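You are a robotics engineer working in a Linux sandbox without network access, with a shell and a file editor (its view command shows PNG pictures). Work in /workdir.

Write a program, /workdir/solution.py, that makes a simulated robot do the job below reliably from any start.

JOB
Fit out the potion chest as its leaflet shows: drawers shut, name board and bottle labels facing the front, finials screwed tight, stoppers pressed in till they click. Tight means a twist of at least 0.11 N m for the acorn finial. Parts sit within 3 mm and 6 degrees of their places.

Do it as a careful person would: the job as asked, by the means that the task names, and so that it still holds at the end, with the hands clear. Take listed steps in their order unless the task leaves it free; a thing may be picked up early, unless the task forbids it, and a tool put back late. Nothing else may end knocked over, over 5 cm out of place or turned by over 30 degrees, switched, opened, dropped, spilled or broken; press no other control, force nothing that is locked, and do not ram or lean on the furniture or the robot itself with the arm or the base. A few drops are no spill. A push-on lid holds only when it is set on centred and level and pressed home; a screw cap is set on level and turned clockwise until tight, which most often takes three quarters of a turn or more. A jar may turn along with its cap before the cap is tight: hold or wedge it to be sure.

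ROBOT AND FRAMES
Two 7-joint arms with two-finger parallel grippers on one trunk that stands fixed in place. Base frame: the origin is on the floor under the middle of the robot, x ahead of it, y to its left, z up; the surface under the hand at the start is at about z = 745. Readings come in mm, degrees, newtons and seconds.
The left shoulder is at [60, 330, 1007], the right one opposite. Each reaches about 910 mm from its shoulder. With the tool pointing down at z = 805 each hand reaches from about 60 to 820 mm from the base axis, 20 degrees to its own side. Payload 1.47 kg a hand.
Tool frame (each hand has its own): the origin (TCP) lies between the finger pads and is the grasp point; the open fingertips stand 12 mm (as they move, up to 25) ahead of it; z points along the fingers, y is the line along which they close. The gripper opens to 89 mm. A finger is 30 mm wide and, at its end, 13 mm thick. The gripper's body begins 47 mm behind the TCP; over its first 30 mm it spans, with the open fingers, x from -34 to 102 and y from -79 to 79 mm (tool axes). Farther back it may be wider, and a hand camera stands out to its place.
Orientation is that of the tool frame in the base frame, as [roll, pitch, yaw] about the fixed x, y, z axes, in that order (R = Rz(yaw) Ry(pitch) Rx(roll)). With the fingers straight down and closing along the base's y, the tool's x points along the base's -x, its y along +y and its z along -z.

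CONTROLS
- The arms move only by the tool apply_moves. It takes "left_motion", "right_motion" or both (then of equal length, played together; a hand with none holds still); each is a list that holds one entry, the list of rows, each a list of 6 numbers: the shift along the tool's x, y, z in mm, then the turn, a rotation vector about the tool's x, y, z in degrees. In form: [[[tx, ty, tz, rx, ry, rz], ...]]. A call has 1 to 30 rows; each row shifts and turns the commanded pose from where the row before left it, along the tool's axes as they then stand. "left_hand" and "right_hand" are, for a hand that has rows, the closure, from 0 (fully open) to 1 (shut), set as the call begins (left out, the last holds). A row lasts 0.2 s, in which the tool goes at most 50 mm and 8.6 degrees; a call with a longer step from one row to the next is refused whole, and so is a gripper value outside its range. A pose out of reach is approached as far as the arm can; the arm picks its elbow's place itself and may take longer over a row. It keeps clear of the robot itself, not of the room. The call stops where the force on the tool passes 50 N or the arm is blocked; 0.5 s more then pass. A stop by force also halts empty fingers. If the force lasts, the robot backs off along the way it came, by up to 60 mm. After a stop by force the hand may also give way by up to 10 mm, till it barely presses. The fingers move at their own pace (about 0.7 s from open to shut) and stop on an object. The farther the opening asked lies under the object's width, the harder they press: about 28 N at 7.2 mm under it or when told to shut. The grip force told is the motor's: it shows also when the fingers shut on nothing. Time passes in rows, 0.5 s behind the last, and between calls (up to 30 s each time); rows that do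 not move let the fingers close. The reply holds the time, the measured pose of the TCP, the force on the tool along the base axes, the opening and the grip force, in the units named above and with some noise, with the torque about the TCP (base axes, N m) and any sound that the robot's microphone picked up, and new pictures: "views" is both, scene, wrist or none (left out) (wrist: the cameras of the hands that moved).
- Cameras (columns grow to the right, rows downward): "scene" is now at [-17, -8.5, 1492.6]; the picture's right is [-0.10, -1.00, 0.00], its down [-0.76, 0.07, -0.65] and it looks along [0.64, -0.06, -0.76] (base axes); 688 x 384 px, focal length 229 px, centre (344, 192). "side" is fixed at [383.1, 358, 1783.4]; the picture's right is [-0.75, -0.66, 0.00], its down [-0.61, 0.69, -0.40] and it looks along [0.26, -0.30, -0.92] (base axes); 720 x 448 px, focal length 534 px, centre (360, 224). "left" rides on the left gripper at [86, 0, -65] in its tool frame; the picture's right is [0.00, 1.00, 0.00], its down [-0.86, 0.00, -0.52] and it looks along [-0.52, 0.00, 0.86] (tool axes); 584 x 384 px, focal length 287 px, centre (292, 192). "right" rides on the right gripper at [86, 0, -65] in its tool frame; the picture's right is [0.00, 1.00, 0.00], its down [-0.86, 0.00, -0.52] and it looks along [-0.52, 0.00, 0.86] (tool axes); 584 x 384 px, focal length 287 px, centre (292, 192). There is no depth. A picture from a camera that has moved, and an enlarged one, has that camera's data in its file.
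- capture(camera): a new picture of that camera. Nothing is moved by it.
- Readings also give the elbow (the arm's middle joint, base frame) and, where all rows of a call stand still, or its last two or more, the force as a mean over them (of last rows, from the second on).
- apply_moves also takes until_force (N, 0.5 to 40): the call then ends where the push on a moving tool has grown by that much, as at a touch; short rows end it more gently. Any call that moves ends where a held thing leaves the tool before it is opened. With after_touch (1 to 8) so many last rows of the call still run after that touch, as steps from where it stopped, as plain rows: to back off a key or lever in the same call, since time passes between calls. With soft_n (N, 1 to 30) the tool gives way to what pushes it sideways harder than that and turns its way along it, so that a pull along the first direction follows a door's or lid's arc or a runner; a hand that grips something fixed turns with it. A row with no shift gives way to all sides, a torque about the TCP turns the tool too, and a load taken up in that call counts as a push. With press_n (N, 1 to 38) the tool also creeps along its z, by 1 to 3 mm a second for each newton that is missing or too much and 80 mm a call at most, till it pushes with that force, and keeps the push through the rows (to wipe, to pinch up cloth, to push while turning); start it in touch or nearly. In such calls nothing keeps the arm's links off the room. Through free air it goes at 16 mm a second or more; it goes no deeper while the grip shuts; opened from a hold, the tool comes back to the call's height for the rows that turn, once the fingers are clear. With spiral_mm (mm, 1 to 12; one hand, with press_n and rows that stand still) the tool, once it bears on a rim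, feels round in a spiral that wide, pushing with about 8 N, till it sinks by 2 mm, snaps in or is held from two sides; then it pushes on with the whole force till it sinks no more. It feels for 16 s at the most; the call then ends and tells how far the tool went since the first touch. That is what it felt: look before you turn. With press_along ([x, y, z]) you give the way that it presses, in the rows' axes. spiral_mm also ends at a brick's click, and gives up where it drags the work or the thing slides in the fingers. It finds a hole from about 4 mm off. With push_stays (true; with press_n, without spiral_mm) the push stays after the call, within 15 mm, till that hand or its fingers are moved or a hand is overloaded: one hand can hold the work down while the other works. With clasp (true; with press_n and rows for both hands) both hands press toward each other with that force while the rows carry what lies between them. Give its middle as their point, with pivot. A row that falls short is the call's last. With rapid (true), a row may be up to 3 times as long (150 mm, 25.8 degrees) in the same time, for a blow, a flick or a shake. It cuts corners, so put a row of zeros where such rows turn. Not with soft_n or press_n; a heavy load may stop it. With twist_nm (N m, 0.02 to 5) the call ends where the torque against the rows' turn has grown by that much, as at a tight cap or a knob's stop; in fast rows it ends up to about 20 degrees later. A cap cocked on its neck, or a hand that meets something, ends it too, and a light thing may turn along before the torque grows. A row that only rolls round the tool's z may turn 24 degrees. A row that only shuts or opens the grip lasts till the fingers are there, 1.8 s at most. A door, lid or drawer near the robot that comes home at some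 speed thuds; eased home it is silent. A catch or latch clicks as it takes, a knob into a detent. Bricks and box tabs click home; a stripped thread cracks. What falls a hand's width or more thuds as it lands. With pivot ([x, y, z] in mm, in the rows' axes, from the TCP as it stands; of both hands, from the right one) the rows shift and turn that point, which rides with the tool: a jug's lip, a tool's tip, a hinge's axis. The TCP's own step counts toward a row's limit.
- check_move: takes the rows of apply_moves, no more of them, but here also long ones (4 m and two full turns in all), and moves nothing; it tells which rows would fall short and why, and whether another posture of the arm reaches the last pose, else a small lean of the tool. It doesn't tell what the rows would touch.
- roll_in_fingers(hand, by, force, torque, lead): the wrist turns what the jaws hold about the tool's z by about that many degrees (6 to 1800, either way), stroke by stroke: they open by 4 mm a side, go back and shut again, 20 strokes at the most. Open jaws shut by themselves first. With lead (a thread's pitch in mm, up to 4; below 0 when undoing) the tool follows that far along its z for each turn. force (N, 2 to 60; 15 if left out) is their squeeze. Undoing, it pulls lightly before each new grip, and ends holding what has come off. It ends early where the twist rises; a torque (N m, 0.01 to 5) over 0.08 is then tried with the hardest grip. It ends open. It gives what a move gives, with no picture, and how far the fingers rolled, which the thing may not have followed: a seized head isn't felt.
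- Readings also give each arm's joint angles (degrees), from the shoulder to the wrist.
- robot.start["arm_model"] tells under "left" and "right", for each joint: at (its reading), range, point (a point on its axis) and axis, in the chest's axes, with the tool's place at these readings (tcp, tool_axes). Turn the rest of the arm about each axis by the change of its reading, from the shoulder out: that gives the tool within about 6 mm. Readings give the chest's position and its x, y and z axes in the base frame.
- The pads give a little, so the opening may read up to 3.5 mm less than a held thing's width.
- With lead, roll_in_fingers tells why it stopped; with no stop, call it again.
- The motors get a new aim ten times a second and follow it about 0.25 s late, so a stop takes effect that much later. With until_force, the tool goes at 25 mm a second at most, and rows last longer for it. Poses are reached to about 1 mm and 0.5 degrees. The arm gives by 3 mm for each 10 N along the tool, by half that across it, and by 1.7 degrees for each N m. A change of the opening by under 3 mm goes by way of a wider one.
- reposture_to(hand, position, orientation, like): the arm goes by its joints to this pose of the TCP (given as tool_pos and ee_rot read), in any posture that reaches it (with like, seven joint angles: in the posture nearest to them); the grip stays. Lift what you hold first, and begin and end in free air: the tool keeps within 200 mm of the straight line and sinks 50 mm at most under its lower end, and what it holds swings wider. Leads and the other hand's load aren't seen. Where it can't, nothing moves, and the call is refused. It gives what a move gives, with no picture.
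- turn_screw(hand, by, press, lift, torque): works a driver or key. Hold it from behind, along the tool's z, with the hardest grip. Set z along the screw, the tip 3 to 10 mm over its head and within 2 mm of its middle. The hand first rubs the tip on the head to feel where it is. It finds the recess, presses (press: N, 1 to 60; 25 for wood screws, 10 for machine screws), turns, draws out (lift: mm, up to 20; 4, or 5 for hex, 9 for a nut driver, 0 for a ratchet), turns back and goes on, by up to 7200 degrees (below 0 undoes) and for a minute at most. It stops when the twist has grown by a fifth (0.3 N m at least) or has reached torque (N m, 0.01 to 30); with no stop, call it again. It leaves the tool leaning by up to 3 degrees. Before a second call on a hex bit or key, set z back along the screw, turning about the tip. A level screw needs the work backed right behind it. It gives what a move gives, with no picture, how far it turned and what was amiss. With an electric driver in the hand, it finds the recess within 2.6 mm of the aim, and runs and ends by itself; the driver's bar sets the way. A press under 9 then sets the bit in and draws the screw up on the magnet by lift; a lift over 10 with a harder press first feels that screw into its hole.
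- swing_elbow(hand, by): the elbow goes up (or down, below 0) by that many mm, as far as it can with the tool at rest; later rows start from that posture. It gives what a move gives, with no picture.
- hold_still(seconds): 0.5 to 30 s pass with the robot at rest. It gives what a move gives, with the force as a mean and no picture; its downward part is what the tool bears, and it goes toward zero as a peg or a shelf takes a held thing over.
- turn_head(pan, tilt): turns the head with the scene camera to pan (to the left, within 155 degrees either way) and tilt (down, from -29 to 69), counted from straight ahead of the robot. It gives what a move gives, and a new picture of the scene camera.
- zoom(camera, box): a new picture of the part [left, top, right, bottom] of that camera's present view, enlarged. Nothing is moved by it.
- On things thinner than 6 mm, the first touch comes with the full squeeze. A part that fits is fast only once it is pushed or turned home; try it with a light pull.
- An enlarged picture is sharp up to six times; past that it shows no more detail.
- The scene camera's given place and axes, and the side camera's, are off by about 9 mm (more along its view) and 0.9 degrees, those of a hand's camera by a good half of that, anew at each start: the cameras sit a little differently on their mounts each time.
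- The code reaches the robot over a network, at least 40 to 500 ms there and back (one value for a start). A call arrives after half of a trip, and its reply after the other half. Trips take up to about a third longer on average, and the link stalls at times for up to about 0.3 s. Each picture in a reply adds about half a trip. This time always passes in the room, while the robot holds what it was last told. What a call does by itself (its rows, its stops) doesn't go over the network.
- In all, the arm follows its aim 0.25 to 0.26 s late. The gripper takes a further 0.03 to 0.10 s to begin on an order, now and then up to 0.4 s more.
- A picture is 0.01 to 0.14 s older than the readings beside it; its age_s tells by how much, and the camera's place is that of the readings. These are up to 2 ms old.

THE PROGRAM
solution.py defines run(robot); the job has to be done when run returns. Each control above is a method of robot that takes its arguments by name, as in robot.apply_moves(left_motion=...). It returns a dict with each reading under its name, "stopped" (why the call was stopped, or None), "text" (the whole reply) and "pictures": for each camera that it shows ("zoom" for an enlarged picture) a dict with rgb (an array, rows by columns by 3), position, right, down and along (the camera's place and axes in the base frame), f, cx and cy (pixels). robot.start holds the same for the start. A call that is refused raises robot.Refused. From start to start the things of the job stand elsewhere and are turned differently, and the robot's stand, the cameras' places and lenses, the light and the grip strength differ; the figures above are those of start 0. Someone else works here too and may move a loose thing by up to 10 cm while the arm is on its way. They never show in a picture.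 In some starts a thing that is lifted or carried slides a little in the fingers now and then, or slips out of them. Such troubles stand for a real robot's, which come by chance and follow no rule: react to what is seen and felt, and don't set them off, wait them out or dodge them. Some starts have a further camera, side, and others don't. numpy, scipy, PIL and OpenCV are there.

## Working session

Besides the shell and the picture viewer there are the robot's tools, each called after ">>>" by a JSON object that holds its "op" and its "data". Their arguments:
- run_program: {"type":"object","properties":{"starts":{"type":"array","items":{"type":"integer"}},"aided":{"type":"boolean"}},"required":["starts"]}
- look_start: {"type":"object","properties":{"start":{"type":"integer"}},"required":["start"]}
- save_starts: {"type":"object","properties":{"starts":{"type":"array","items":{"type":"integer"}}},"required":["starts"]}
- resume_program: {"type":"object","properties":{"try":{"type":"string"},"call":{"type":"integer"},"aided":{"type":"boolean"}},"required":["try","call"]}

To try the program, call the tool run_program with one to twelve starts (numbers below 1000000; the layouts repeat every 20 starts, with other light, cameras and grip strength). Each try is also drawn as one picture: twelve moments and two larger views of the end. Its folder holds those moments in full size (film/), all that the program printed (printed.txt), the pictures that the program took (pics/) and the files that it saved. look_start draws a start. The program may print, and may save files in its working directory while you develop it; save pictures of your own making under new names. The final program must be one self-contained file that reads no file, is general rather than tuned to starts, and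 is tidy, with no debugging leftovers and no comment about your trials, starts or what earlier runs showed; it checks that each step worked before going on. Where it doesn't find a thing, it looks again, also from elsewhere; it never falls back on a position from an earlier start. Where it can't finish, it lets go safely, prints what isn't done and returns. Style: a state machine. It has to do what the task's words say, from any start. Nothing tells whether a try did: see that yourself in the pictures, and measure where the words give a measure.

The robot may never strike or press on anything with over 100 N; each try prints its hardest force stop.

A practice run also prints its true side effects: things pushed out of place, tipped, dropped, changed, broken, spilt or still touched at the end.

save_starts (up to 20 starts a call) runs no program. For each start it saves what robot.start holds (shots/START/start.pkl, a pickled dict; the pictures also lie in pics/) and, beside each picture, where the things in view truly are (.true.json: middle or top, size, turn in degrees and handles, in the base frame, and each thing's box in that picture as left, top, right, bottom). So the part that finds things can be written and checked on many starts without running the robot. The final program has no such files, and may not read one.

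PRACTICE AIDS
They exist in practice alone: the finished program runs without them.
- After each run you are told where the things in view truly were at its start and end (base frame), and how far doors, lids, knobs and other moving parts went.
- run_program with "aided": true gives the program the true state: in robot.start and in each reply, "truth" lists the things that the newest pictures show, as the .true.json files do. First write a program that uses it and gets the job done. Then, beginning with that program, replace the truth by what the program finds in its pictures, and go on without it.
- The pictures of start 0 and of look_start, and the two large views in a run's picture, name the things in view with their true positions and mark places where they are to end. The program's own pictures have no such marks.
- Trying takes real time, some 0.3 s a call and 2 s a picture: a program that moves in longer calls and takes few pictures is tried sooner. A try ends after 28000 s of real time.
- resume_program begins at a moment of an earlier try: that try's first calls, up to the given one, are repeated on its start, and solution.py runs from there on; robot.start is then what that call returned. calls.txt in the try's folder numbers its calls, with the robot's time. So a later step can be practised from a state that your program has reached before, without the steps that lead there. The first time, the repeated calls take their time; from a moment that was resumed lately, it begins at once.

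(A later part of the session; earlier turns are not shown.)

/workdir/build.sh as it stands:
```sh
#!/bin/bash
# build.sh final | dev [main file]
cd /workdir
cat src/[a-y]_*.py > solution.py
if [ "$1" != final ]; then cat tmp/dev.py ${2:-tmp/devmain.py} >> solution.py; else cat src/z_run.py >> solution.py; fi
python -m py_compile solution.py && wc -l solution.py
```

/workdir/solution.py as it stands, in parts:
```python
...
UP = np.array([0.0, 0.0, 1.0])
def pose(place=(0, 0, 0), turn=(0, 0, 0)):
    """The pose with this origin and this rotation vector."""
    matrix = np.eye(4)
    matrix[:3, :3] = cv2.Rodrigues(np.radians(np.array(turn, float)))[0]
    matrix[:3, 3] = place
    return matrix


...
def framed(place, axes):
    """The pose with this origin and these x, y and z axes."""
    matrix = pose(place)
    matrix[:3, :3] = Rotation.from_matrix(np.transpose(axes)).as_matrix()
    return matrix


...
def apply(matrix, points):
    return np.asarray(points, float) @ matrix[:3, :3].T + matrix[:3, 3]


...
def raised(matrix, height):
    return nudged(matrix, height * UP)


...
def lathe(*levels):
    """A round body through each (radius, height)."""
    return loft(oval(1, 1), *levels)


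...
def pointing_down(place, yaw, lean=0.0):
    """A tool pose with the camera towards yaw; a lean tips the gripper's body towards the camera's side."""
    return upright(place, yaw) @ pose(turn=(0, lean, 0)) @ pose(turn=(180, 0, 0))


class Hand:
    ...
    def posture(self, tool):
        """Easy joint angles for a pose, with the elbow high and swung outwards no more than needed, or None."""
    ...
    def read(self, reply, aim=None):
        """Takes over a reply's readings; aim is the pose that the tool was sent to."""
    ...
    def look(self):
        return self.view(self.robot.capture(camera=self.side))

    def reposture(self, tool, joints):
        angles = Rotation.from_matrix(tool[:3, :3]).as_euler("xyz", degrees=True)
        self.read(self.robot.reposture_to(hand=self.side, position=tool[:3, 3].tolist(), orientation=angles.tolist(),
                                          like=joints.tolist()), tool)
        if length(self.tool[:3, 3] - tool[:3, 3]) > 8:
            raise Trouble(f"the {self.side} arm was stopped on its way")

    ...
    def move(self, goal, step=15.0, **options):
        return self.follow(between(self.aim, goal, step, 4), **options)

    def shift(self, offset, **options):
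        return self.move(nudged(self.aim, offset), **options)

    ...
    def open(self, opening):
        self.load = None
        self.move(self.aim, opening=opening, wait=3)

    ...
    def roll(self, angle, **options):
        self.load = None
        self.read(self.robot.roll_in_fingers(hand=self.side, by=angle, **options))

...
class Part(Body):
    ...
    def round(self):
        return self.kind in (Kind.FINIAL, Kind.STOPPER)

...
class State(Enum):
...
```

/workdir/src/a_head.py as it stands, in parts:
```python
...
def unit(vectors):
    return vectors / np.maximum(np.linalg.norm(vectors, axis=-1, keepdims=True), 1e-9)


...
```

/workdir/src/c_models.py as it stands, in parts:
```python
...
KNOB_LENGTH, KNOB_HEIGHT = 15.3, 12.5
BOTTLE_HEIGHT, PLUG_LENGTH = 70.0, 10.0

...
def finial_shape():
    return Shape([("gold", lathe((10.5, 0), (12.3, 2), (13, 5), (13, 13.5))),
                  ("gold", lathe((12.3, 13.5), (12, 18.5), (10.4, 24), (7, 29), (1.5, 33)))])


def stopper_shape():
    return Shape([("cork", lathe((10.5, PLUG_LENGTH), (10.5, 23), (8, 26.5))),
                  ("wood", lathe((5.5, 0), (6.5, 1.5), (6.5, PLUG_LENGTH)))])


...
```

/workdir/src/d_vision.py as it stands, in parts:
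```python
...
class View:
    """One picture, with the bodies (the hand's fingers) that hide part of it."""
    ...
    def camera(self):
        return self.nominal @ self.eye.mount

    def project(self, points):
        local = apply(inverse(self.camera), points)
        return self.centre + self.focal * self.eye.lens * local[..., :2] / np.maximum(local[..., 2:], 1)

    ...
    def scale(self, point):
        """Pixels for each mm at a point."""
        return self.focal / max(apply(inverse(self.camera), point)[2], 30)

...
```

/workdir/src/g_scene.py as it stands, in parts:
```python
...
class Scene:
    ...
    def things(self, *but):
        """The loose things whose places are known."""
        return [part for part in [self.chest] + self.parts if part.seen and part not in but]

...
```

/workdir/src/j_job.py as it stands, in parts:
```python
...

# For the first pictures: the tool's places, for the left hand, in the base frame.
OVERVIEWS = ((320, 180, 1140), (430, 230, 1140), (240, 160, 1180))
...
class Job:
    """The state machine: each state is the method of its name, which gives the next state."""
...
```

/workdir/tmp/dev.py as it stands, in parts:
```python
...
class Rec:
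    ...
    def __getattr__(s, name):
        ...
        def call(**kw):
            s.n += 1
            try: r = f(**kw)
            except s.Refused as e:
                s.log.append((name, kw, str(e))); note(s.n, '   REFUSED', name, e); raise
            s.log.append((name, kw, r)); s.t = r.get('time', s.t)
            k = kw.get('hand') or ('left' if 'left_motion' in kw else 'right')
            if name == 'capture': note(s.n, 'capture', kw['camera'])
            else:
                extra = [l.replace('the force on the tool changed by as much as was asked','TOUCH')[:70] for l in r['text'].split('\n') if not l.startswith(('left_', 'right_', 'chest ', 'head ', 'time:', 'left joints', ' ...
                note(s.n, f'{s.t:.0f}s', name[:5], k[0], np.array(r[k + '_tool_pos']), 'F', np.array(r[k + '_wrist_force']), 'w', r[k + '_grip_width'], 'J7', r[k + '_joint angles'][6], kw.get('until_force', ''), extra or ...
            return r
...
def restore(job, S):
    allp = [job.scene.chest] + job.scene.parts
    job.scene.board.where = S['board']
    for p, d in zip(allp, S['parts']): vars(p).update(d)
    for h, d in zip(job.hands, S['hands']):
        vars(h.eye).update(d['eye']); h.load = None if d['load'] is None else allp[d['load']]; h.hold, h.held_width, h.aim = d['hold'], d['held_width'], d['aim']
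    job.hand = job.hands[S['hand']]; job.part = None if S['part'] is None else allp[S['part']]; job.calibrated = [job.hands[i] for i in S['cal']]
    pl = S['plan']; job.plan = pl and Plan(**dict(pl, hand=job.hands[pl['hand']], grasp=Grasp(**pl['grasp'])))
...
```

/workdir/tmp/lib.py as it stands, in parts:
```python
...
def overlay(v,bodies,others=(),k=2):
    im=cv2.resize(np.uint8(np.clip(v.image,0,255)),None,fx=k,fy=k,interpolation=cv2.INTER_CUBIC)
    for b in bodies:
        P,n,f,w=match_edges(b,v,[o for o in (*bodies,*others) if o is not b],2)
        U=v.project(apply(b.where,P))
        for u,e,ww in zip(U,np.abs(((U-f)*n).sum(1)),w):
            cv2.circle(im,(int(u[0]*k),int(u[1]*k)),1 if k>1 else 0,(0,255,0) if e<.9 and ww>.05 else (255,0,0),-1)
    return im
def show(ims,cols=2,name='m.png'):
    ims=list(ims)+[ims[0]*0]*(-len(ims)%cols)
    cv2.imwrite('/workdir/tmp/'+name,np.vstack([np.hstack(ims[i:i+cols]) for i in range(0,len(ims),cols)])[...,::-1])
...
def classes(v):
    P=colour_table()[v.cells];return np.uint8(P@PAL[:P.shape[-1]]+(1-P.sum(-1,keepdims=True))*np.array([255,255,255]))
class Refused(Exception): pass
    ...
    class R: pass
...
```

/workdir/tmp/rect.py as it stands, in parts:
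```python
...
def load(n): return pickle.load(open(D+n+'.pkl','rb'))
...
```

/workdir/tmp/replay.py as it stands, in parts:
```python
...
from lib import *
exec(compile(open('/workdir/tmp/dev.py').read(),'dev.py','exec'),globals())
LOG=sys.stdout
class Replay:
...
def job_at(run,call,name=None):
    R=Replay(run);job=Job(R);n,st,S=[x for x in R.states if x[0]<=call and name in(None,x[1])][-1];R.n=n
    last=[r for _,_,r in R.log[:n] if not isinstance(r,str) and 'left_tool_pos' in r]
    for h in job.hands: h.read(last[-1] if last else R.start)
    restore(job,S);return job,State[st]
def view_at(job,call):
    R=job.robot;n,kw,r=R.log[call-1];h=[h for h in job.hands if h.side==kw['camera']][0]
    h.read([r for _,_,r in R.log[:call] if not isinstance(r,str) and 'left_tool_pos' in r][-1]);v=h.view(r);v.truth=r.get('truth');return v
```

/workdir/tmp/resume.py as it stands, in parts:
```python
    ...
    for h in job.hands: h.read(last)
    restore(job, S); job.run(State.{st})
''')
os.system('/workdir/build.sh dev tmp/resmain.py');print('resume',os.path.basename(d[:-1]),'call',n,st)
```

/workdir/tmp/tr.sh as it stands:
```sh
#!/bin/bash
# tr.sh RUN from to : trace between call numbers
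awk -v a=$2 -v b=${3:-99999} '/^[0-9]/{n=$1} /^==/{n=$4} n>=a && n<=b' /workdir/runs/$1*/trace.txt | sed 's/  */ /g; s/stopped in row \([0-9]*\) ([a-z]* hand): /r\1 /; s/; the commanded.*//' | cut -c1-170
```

>>> {"op": "resume_program", "data": {"try": "018_start8", "call": 453}}

```text
start 8: the program ran to its end; ended at 1054 s after 8 calls; force stops 0; side effects: stopper is still touched; picture: runs/019_start8/film.png
truly, at the start (base frame, mm): potion chest middle [520.0, -80.0, 854.0], turned -90.0 degrees; pink chest drawer middle [319.0, 215.0, 773.0], turned -90.0 degrees; cream chest drawer middle [319.0, 120.0, 773.0], turned -90.0 degrees; blue chest drawer middle [319.0, 310.0, 773.0], turned -90.0 degrees; potions name board middle [552.0, 210.0, 783.0], turned -90.0 degrees; purple potion bottle middle [452.0, 240.0, 789.0], turned -65.0 degrees; teal potion bottle middle [477.0, 170.0, 789.0], turned -120.0 degrees; orange potion bottle middle [477.0, 310.0, 789.0], turned -105.0 degrees; red potion bottle middle [406.0, 172.0, 789.0], turned 50.0 degrees; acorn finial middle [447.0, 90.0, 770.0], turned 90.0 degrees; acorn finial middle [509.0, 82.0, 770.0], turned 140.0 degrees; cork stopper middle [282.0, 10.0, 770.0], turned 90.0 degrees; cork stopper middle [282.0, -50.0, 770.0], turned 90.0 degrees; cork stopper middle [282.0, -110.0, 770.0], turned 90.0 degrees; cork stopper middle [282.0, -170.0, 770.0], turned 90.0 degrees; chest project board middle [417.0, 60.0, 755.0], turned -90.0 degrees
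truly, at the end (base frame, mm): potion chest middle [521.0, -80.0, 854.0], turned -90.0 degrees; pink chest drawer middle [513.0, -14.0, 789.0], turned -90.0 degrees; potions name board middle [559.0, -80.0, 931.0], turned -90.0 degrees; purple potion bottle middle [507.0, -5.0, 853.0], turned -92.0 degrees; orange potion bottle middle [507.0, -105.0, 853.0], turned -90.0 degrees; red potion bottle middle [507.0, -155.0, 853.0], turned -92.0 degrees; acorn finial middle [559.0, 17.0, 961.0], turned 56.0 degrees; acorn finial middle [559.0, -178.0, 961.0], turned 88.0 degrees; cork stopper middle [282.0, 10.0, 770.0], turned 90.0 degrees; cork stopper middle [282.0, -50.0, 770.0], turned 90.0 degrees; cork stopper middle [281.0, -110.0, 840.0], turned 90.0 degrees; cork stopper middle [282.0, -170.0, 770.0], turned 90.0 degrees; chest project board middle [417.0, 60.0, 755.0], turned -90.0 degrees; purple t-shirt middle [431.0, -438.0, 783.0]; laundry tray middle [427.0, -430.0, 772.0], turned -90.0 degrees
lift: the purple bottle's stopper does not sit in the fingers as it did
not done: purple bottle's stopper, teal bottle's stopper, orange bottle's stopper, red bottle's stopper
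real 15 cpu 5 sim 1054 calls 461
```

```bash
cd /workdir && tmp/tr.sh 019_start8 453 | cut -c1-150; cd tmp; cat > v6.py <<'E'
"crop around the working part: v6.py RUN calls..."
from replay import *
run=sys.argv[1];R=Replay(run);ims=[];cl=[]
for call in map(int,sys.argv[2:]):
    later=([x for x in R.states if x[0]>=call] or R.states[-1:])[0]
    job=Job(R);restore(job,later[2]);held=[(h,h.load) for h in job.hands]
    for h in job.hands: h.load=None
    v=view_at(job,call);p=job.part
    for h,q in held:
        if q and later[1]!='LIFT': q.where=h.tool@h.hold
    k=int(np.clip(150/(p.shape.radius*v.scale(p.middle)),1,6));c=v.project(p.middle)*k
    im=overlay(v,[p],job.scene.things(p),k=k)
    x,y=np.clip(c.astype(int),190,np.array(im.shape[1::-1])-190)
    ims.append(im[y-190:y+190,x-190:x+190]);cl.append(cv2.resize(classes(v),None,fx=k,fy=k,interpolation=0)[y-190:y+190,x-190:x+190])
show(ims+cl,len(ims))
E
python v6.py 019_start8 456 461
```

```text
== GRASP call 453 purple bottle's stopper left cpu 1
454 1040s apply l [ 281. -111.8 864.3] F [ 0.1 0.5 -0.6] w 29.4 J7 2.6 
455 1043s apply l [ 281.4 -111.6 794.4] F [-0.4 0.4 -0.6] w 29.4 J7 2.5 3.0 
456 capture left
 fit purple bottle's stopper 0.77 [ 0.16 -0.28 -0. ] [ 0. -0. -2.68] @ [ 282.15 -111.56 769.68] 26.8
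457 1048s apply l [ 282.3 -111.2 794.3] F [0.2 0.3 0.8] w 29.4 J7 0.7 
458 1049s apply l [ 282.1 -111. 794.4] F [ 0.1 0.8 -0.1] w 29.4 J7 -0.1 
459 1050s apply l [ 282.1 -111.1 794.4] F [0.4 0.1 0.4] w 20.7 J7 -0.1 
== LIFT call 459 purple bottle's stopper left cpu 5
460 1054s apply l [ 281.8 -111.4 864.5] F [0. 0.7 0.1] w 20.7 J7 0.3 12 
461 capture left
 loose 0.83 [-4.85 1. 3.02] [-0.41 -3.47 -0.03]
 fit purple bottle's stopper 0.38 [-0.85 2.73 -0.02] [ 0.02 0. -0. ] @ [ 279.84 -109.77 839.77] 26.8
 TROUBLE the purple bottle's stopper does not sit in the fingers as it did
== RECOVER call 461 purple bottle's stopper left cpu 5
== FINISH call 461 purple bottle's stopper left cpu 5
```

View /workdir/tmp/m.png

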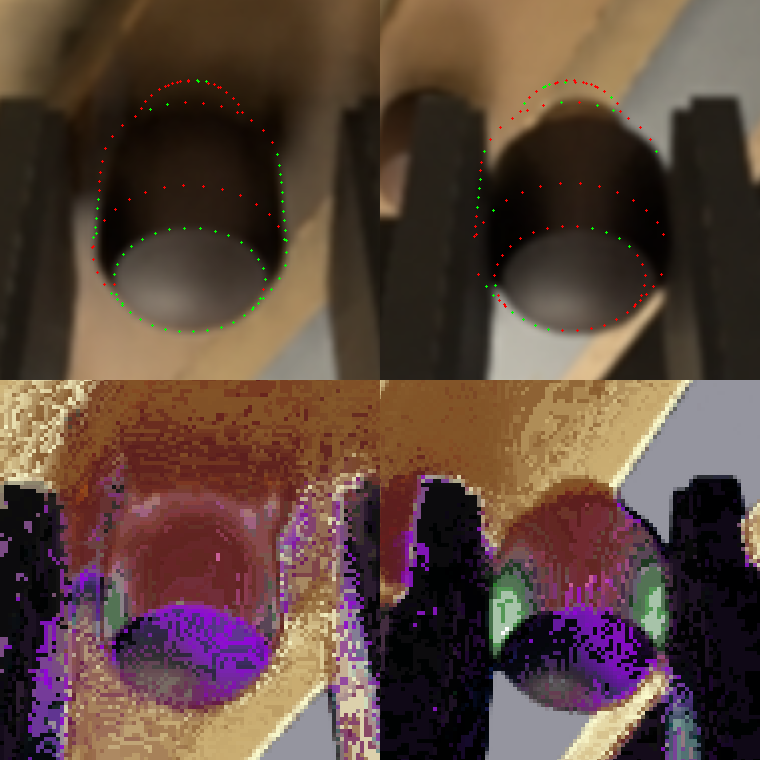

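```bash
cd /workdir && python tmp/resume.py 019_start8 461 RECOVER && python - <<'E'
s=open('/workdir/solution.py').read()
s=s.replace("restore(job, S); job.run(State.RECOVER)","""restore(job, S)
    L, R = job.hands
    L.shift(120 * UP)
    T = framed((340, 130, 900), [(0, 0, 1), (-1, 0, 0), (0, -1, 0)])
    ang = Rotation.from_matrix(T[:3, :3]).as_euler('xyz', degrees=True).tolist()
    L.read(robot.reposture_to(hand='left', position=[340, 130, 900], orientation=ang))
    pt = apply(L.tool, (0, 0, 10))
    turn = pointing_down((0, 0, 0), 90, -31)
    tool = pose(pt - apply(turn @ R.camera, (0, 0, 190))) @ turn
    R.reposture(raised(tool, 60), R.posture(raised(tool, 60))); R.move(tool)
    v = R.look(); c = v.project(pt)
    robot.zoom(camera='right', box=[int(c[0] - 48), int(c[1] - 32), int(c[0] + 48), int(c[1] + 32)])
    print(L.tool, L.hold, R.tool)
""")
open('/workdir/solution.py','w').write(s)
E
```

```text
1839 solution.py
resume 019_start8 call 461 RECOVER
```

>>> {"op": "resume_program", "data": {"try": "019_start8", "call": 461}}

```text
start 8: the program ran to its end; ended at 1064 s after 6 calls; force stops 0; side effects: stopper is still touched; picture: runs/020_start8/film.png
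truly, at the start (base frame, mm): potion chest middle [520.0, -80.0, 854.0], turned -90.0 degrees; pink chest drawer middle [319.0, 215.0, 773.0], turned -90.0 degrees; cream chest drawer middle [319.0, 120.0, 773.0], turned -90.0 degrees; blue chest drawer middle [319.0, 310.0, 773.0], turned -90.0 degrees; potions name board middle [552.0, 210.0, 783.0], turned -90.0 degrees; purple potion bottle middle [452.0, 240.0, 789.0], turned -65.0 degrees; teal potion bottle middle [477.0, 170.0, 789.0], turned -120.0 degrees; orange potion bottle middle [477.0, 310.0, 789.0], turned -105.0 degrees; red potion bottle middle [406.0, 172.0, 789.0], turned 50.0 degrees; acorn finial middle [447.0, 90.0, 770.0], turned 90.0 degrees; acorn finial middle [509.0, 82.0, 770.0], turned 140.0 degrees; cork stopper middle [282.0, 10.0, 770.0], turned 90.0 degrees; cork stopper middle [282.0, -50.0, 770.0], turned 90.0 degrees; cork stopper middle [282.0, -110.0, 770.0], turned 90.0 degrees; cork stopper middle [282.0, -170.0, 770.0], turned 90.0 degrees; chest project board middle [417.0, 60.0, 755.0], turned -90.0 degrees
truly, at the end (base frame, mm): potion chest middle [521.0, -80.0, 854.0], turned -90.0 degrees; pink chest drawer middle [513.0, -14.0, 789.0], turned -90.0 degrees; cream chest drawer middle [513.0, -81.0, 789.0], turned -90.0 degrees; blue chest drawer middle [512.0, -146.0, 789.0], turned -90.0 degrees; potions name board middle [559.0, -80.0, 931.0], turned -90.0 degrees; purple potion bottle middle [507.0, -5.0, 853.0], turned -92.0 degrees; teal potion bottle middle [507.0, -55.0, 853.0], turned -85.0 degrees; orange potion bottle middle [507.0, -105.0, 853.0], turned -90.0 degrees; red potion bottle middle [507.0, -155.0, 853.0], turned -92.0 degrees; acorn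 finial middle [559.0, 17.0, 961.0], turned 56.0 degrees; acorn finial middle [559.0, -178.0, 961.0], turned 88.0 degrees; cork stopper middle [282.0, 10.0, 770.0], turned 90.0 degrees; cork stopper middle [282.0, -50.0, 770.0], turned 90.0 degrees; cork stopper middle [340.0, 106.0, 899.0], turned 1.0 degrees; cork stopper middle [282.0, -170.0, 770.0], turned 90.0 degrees; chest project board middle [417.0, 60.0, 755.0], turned -90.0 degrees
Traceback (most recent call last):
  File "solution.py", line 1826, in run
    try: dev_main(rec)
         ~~~~~~~~^^^^^
  File "solution.py", line 1850, in dev_main
    robot.zoom(camera='right', box=[int(c[0] - 48), int(c[1] - 32), int(c[0] + 48), int(c[1] + 32)])
    ~~~~~~~~~~^^^^^^^^^^^^^^^^^^^^^^^^^^^^^^^^^^^^^^^^^^^^^^^^^^^^^^^^^^^^^^^^^^^^^^^^^^^^^^^^^^^^^^
  File "solution.py", line 1771, in call
    note(s.n, f'{s.t:.0f}s', name[:5], k[0], np.array(r[k + '_tool_pos']), 'F', np.array(r[k + '_wrist_force']), 'w', r[k + '_grip_width'], 'J7', r[k + '_joint angles'][6], kw.get('until_force', ''), extra or '')
                                                      ~^^^^^^^^^^^^^^^^^
KeyError: 'right_tool_pos'
real 15 cpu 1 sim 1064 calls 467
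```

```bash
cd /workdir && ls runs/020_start8/pics; cd tmp; cat > v7.py <<'E'
from replay import *
R=Replay('020_start8');st=Replay('019_start8').states[-1][2];job=Job(R);restore(job,st)
r=R.log[-1][2];p=r['pictures']['zoom'];print({k:v for k,v in p.items() if k!='rgb'},p['rgb'].shape)
last=[r for _,_,r in R.log if 'left_tool_pos' in r][-1]
for h in job.hands: h.read(last)
L,Rh=job.hands;v=View(p,Rh.eye);W=L.tool@L.hold
# rectify onto the plane through the stopper's axis, square to the view
z=W[:3,2];x=unit(np.cross(z,W[:3,3]-v.camera[:3,3]));k=20
u,w=np.meshgrid(np.arange(-18*k,18*k)/k,np.arange(34*k,-6*k,-1)/k)
px=v.project(W[:3,3]+u[...,None]*x+w[...,None]*z)
im=cv2.remap(p['rgb'],np.float32(px-.5),None,cv2.INTER_CUBIC);im=np.uint8(255*(im/255)**.6)
for a in range(-15,16,5): cv2.line(im,((a+18)*k,0),((a+18)*k,800),(0,255,255),1)
for a in range(0,31,5): cv2.line(im,(0,(34-a)*k),(720,(34-a)*k),(0,255,255),1);cv2.putText(im,str(a),(0,(34-a)*k-2),0,.5,(255,0,0))
print(unit(W[:3,3]-v.camera[:3,3])@z)
show([im],1)
E
python v7.py
```

```text
518_left.json
518_left.png
523_right.json
523_right.png
524_zoom.json
524_zoom.png
{'position': array([ 339.7,  120.1, 1090.8]), 'right': array([ 1., -0.,  0.]), 'down': array([-0., -1.,  0.]), 'along': array([ 0., -0., -1.]), 'f': 1722.3, 'cx': 286.0, 'cy': 198.0, 'age_s': 0.04} (384, 584, 3)
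-0.14711613201186327
```

View /workdir/tmp/m.png

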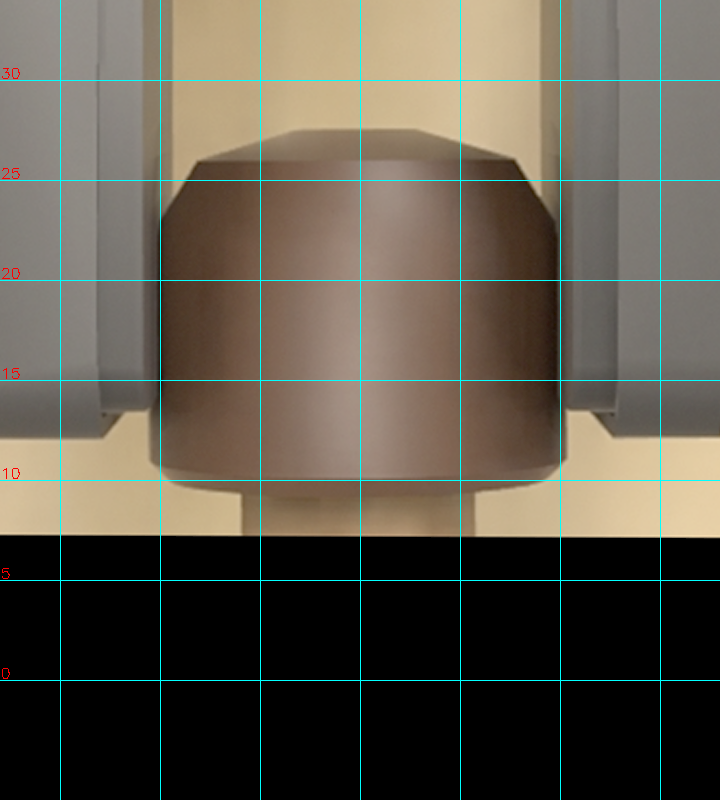

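```bash
cd /workdir/tmp; sed -i "s/r=R.log\[-1\]\[2\];p=r\['pictures'\]\['zoom'\]/r=R.log[-2][2];p=r['pictures']['right']/; s/k=20/k=12/; s/,800)/,40*k)/; s/(720,/(36*k,/" v7.py; python v7.py; python - <<'E'
import json
T=json.load(open('/workdir/shots/0/pics/000_side.true.json'))['things']
print([(t['name'],t['size'],t['foot_top_z']) for t in T if 'cork' in t['name'] or 'finial' in t['name'] or 'name' in t['name']])
E
```

```text
{'position': array([ 339.7,  120.1, 1090.7]), 'right': array([ 1., -0.,  0.]), 'down': array([-0., -1.,  0.]), 'along': array([ 0., -0., -1.]), 'f': 287.1, 'cx': 292.0, 'cy': 192.0, 'age_s': 0.04} (384, 584, 3)
-0.14718417718947951
[('potions name board', [179.0, 5.0, 58.0], [754.0, 812.0]), ('acorn finial', [26.0, 26.0, 33.0], [754.0, 787.0]), ('acorn finial', [26.0, 26.0, 33.0], [754.0, 787.0]), ('cork stopper', [21.0, 21.0, 27.0], [757.0, 783.0]), ('cork stopper', [21.0, 21.0, 27.0], [757.0, 783.0]), ('cork stopper', [21.0, 21.0, 27.0], [757.0, 783.0]), ('cork stopper', [21.0, 21.0, 27.0], [757.0, 783.0])]
```

View /workdir/tmp/m.png

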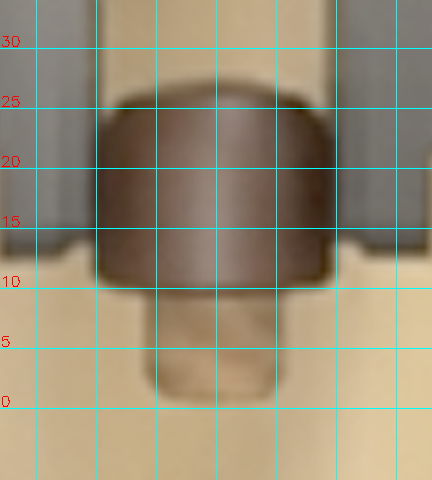

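```bash
cd /workdir && python - <<'E'
p='src/c_models.py';s=open(p).read()
s=s.replace("BOTTLE_HEIGHT, PLUG_LENGTH = 70.0, 10.0","BOTTLE_HEIGHT, PLUG_LENGTH = 70.0, 9.3")
s=s.replace('''lathe((10.5, PLUG_LENGTH), (10.5, 23), (8, 26.5))),''','''lathe((9.6, PLUG_LENGTH), (10.45, 10.2), (10.4, 13), (9.9, 22.1), (8, 25.1), (3.2, 26.6))),''')
s=s.replace("lathe((5.5, 0), (6.5, 1.5), (6.5, PLUG_LENGTH))","lathe((4.6, 0), (5.85, 1.8), (5.85, PLUG_LENGTH))")
open(p,'w').write(s)
p='tmp/dev.py';s=open(p).read()
s=s.replace("if name == 'capture': note","if name in ('capture', 'zoom'): note")
open(p,'w').write(s)
E
python tmp/resume.py 016_start8 243 ALIGN && python - <<'E'
s=open('/workdir/solution.py').read()
s=s.replace("restore(job, S); job.run(State.ALIGN)","""restore(job, S)
    L, R = job.hands
    L.shift(150 * UP)
    L.reposture(pointing_down((340, 130, 1000), -60), L.posture(pointing_down((340, 130, 1000), -60)))
    T = framed((340, 130, 920), [(0, 0, 1), (-1, 0, 0), (0, -1, 0)])
    ang = Rotation.from_matrix(T[:3, :3]).as_euler('xyz', degrees=True).tolist()
    L.read(robot.reposture_to(hand='left', position=[340, 130, 920], orientation=ang))
    pt = apply(L.tool, (0, 0, 10))
    turn = pointing_down((0, 0, 0), 90, -31)
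    tool = pose(pt - apply(turn @ R.camera, (0, 0, 190))) @ turn
    R.reposture(raised(tool, 60), R.posture(raised(tool, 60))); R.move(tool)
    v = R.look(); c = v.project(pt)
    robot.zoom(camera='right', box=[int(c[0] - 60), int(c[1] - 40), int(c[0] + 60), int(c[1] + 40)])
""")
open('/workdir/solution.py','w').write(s)
E
```

```text
1839 solution.py
resume 016_start8 call 243 ALIGN
```

>>> {"op": "resume_program", "data": {"try": "016_start8", "call": 243}}

```text
start 8: the program ran to its end; ended at 462 s after 7 calls; force stops 0; side effects: chest finial is still touched; picture: runs/021_start8/film.png
truly, at the start (base frame, mm): potion chest middle [520.0, -80.0, 854.0], turned -90.0 degrees; pink chest drawer middle [319.0, 215.0, 773.0], turned -90.0 degrees; cream chest drawer middle [319.0, 120.0, 773.0], turned -90.0 degrees; blue chest drawer middle [319.0, 310.0, 773.0], turned -90.0 degrees; potions name board middle [552.0, 210.0, 783.0], turned -90.0 degrees; purple potion bottle middle [452.0, 240.0, 789.0], turned -65.0 degrees; teal potion bottle middle [477.0, 170.0, 789.0], turned -120.0 degrees; orange potion bottle middle [477.0, 310.0, 789.0], turned -105.0 degrees; red potion bottle middle [406.0, 172.0, 789.0], turned 50.0 degrees; acorn finial middle [447.0, 90.0, 770.0], turned 90.0 degrees; acorn finial middle [509.0, 82.0, 770.0], turned 140.0 degrees; cork stopper middle [282.0, 10.0, 770.0], turned 90.0 degrees; cork stopper middle [282.0, -50.0, 770.0], turned 90.0 degrees; cork stopper middle [282.0, -110.0, 770.0], turned 90.0 degrees; cork stopper middle [282.0, -170.0, 770.0], turned 90.0 degrees; chest project board middle [417.0, 60.0, 755.0], turned -90.0 degrees
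truly, at the end (base frame, mm): potion chest middle [521.0, -80.0, 854.0], turned -90.0 degrees; pink chest drawer middle [512.0, -14.0, 789.0], turned -90.0 degrees; cream chest drawer middle [513.0, -81.0, 789.0], turned -90.0 degrees; blue chest drawer middle [513.0, -146.0, 789.0], turned -90.0 degrees; potions name board middle [559.0, -80.0, 931.0], turned -90.0 degrees; purple potion bottle middle [452.0, 240.0, 789.0], turned -65.0 degrees; teal potion bottle middle [477.0, 170.0, 789.0], turned -120.0 degrees; orange potion bottle middle [477.0, 310.0, 789.0], turned -105.0 degrees; red potion bottle middle [406.0, 172.0, 789.0], turned 50.0 degrees; acorn finial middle [340.0, 115.0, 921.0], turned 0.0 degrees; acorn finial middle [509.0, 82.0, 770.0], turned 140.0 degrees; cork stopper middle [282.0, 10.0, 770.0], turned 90.0 degrees; cork stopper middle [282.0, -50.0, 770.0], turned 90.0 degrees; cork stopper middle [282.0, -110.0, 770.0], turned 90.0 degrees; cork stopper middle [282.0, -170.0, 770.0], turned 90.0 degrees; chest project board middle [417.0, 60.0, 755.0], turned -90.0 degrees
real 23 cpu 1 sim 462 calls 250
```

```bash
cd /workdir/tmp; sed -i "s/r=R.log\[-2\]\[2\];p=r\['pictures'\]\['right'\]/r=R.log[-1][2];p=r['pictures']['zoom']/; s/k=12/k=18/; s/R=Replay('020_start8');st=Replay('019_start8').states\[-1\]\[2\]/R=Replay('021_start8');st=[x for x in Replay('016_start8').states if x[0]==243][-1][2]/" v7.py; python v7.py
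```

```text
{'position': array([ 340.1,  120.7, 1109.8]), 'right': array([ 1., -0., -0.]), 'down': array([-0., -1.,  0.]), 'along': array([-0., -0., -1.]), 'f': 1377.9, 'cx': 287.2, 'cy': 196.8, 'age_s': 0.026} (384, 584, 3)
-0.104698360331286
```

View /workdir/tmp/m.png

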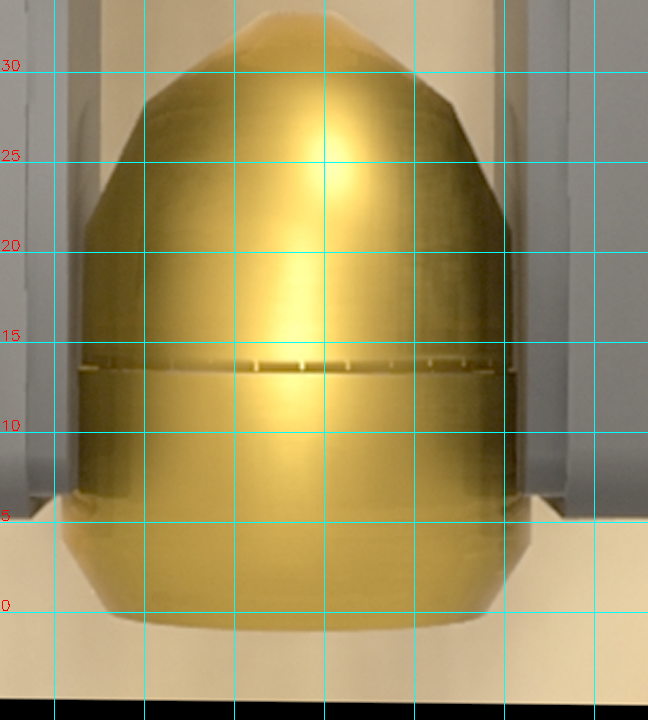

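```bash
cd /workdir && python - <<'E'
p='src/c_models.py';s=open(p).read()
s=s.replace("lathe((10.5, 0), (12.3, 2), (13, 5), (13, 13.5))","lathe((10.4, 0), (13, 4), (13, 13.5))")
s=s.replace("lathe((12.3, 13.5), (12, 18.5), (10.4, 24), (7, 29), (1.5, 33))","lathe((12.2, 13.5), (11.9, 21), (8.5, 28.1), (3.6, 31.7), (1.8, 33))")
open(p,'w').write(s)
E
python tmp/resume.py 016_start8 263 CHECK && python - <<'E'
s=open('/workdir/solution.py').read()
s=s.replace("restore(job, S); job.run(State.CHECK)","""restore(job, S)
    L, R = job.hands
    L.move(pose((558.4, 17.6, 976.3)) @ pose(-L.tool[:3, 3]) @ L.tool, step=5)
    for tq in (0.15, 0.18, 0.22, 0.26, 0.32, 0.4):
        L.roll(90, force=15, torque=tq, lead=1.25)
        print(tq, [l for l in L.reply['text'].split('\\n') if not l.startswith(('left_', 'right_', 'chest ', 'head ', 'time:'))], [(round(t['yaw'])) for t in L.reply.get('truth', []) if 'finial' in t['name'] or t['name'] == 'potion chest'])
    L.shift(60 * UP)
""")
open('/workdir/solution.py','w').write(s)
E
```

```text
1839 solution.py
resume 016_start8 call 263 CHECK
```

>>> {"op": "resume_program", "data": {"try": "016_start8", "call": 263}}

```text
start 8: the program ran to its end; ended at 695 s after 8 calls; force stops 0; side effects: none; picture: runs/022_start8/film.png
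truly, at the start (base frame, mm): potion chest middle [520.0, -80.0, 854.0], turned -90.0 degrees; pink chest drawer middle [319.0, 215.0, 773.0], turned -90.0 degrees; cream chest drawer middle [319.0, 120.0, 773.0], turned -90.0 degrees; blue chest drawer middle [319.0, 310.0, 773.0], turned -90.0 degrees; potions name board middle [552.0, 210.0, 783.0], turned -90.0 degrees; purple potion bottle middle [452.0, 240.0, 789.0], turned -65.0 degrees; teal potion bottle middle [477.0, 170.0, 789.0], turned -120.0 degrees; orange potion bottle middle [477.0, 310.0, 789.0], turned -105.0 degrees; red potion bottle middle [406.0, 172.0, 789.0], turned 50.0 degrees; acorn finial middle [447.0, 90.0, 770.0], turned 90.0 degrees; acorn finial middle [509.0, 82.0, 770.0], turned 140.0 degrees; cork stopper middle [282.0, 10.0, 770.0], turned 90.0 degrees; cork stopper middle [282.0, -50.0, 770.0], turned 90.0 degrees; cork stopper middle [282.0, -110.0, 770.0], turned 90.0 degrees; cork stopper middle [282.0, -170.0, 770.0], turned 90.0 degrees; chest project board middle [417.0, 60.0, 755.0], turned -90.0 degrees
truly, at the end (base frame, mm): potion chest middle [521.0, -80.0, 854.0], turned -90.0 degrees; pink chest drawer middle [513.0, -14.0, 789.0], turned -90.0 degrees; cream chest drawer middle [513.0, -80.0, 789.0], turned -90.0 degrees; blue chest drawer middle [513.0, -145.0, 789.0], turned -90.0 degrees; potions name board middle [559.0, -79.0, 931.0], turned -90.0 degrees; purple potion bottle middle [452.0, 240.0, 789.0], turned -65.0 degrees; teal potion bottle middle [477.0, 170.0, 789.0], turned -120.0 degrees; orange potion bottle middle [477.0, 310.0, 789.0], turned -105.0 degrees; red potion bottle middle [406.0, 172.0, 789.0], turned 50.0 degrees; acorn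 finial middle [559.0, 18.0, 961.0], turned 51.0 degrees; acorn finial middle [509.0, 82.0, 770.0], turned 140.0 degrees; cork stopper middle [282.0, 10.0, 770.0], turned 90.0 degrees; cork stopper middle [282.0, -50.0, 770.0], turned 90.0 degrees; cork stopper middle [282.0, -110.0, 770.0], turned 90.0 degrees; cork stopper middle [282.0, -170.0, 770.0], turned 90.0 degrees; chest project board middle [417.0, 60.0, 755.0], turned -90.0 degrees
0.15 ['fingers rolled: 2.0', 'strokes: 2', 'stopped: the twist at the wrist rose to the torque asked for'] []
0.18 ['fingers rolled: 1.0', 'strokes: 2', 'stopped: the twist at the wrist rose to the torque asked for'] []
0.22 ['fingers rolled: 1.0', 'strokes: 2', 'stopped: the twist at the wrist rose to the torque asked for'] []
0.26 ['fingers rolled: 1.0', 'strokes: 2', 'stopped: the twist at the wrist rose to the torque asked for'] []
0.32 ['fingers rolled: 78.0', 'strokes: 2', 'stopped: the twist at the wrist rose to the torque asked for'] []
0.4 ['fingers rolled: 90.0', 'strokes: 2'] []
real 114 cpu 1 sim 695 calls 271
```

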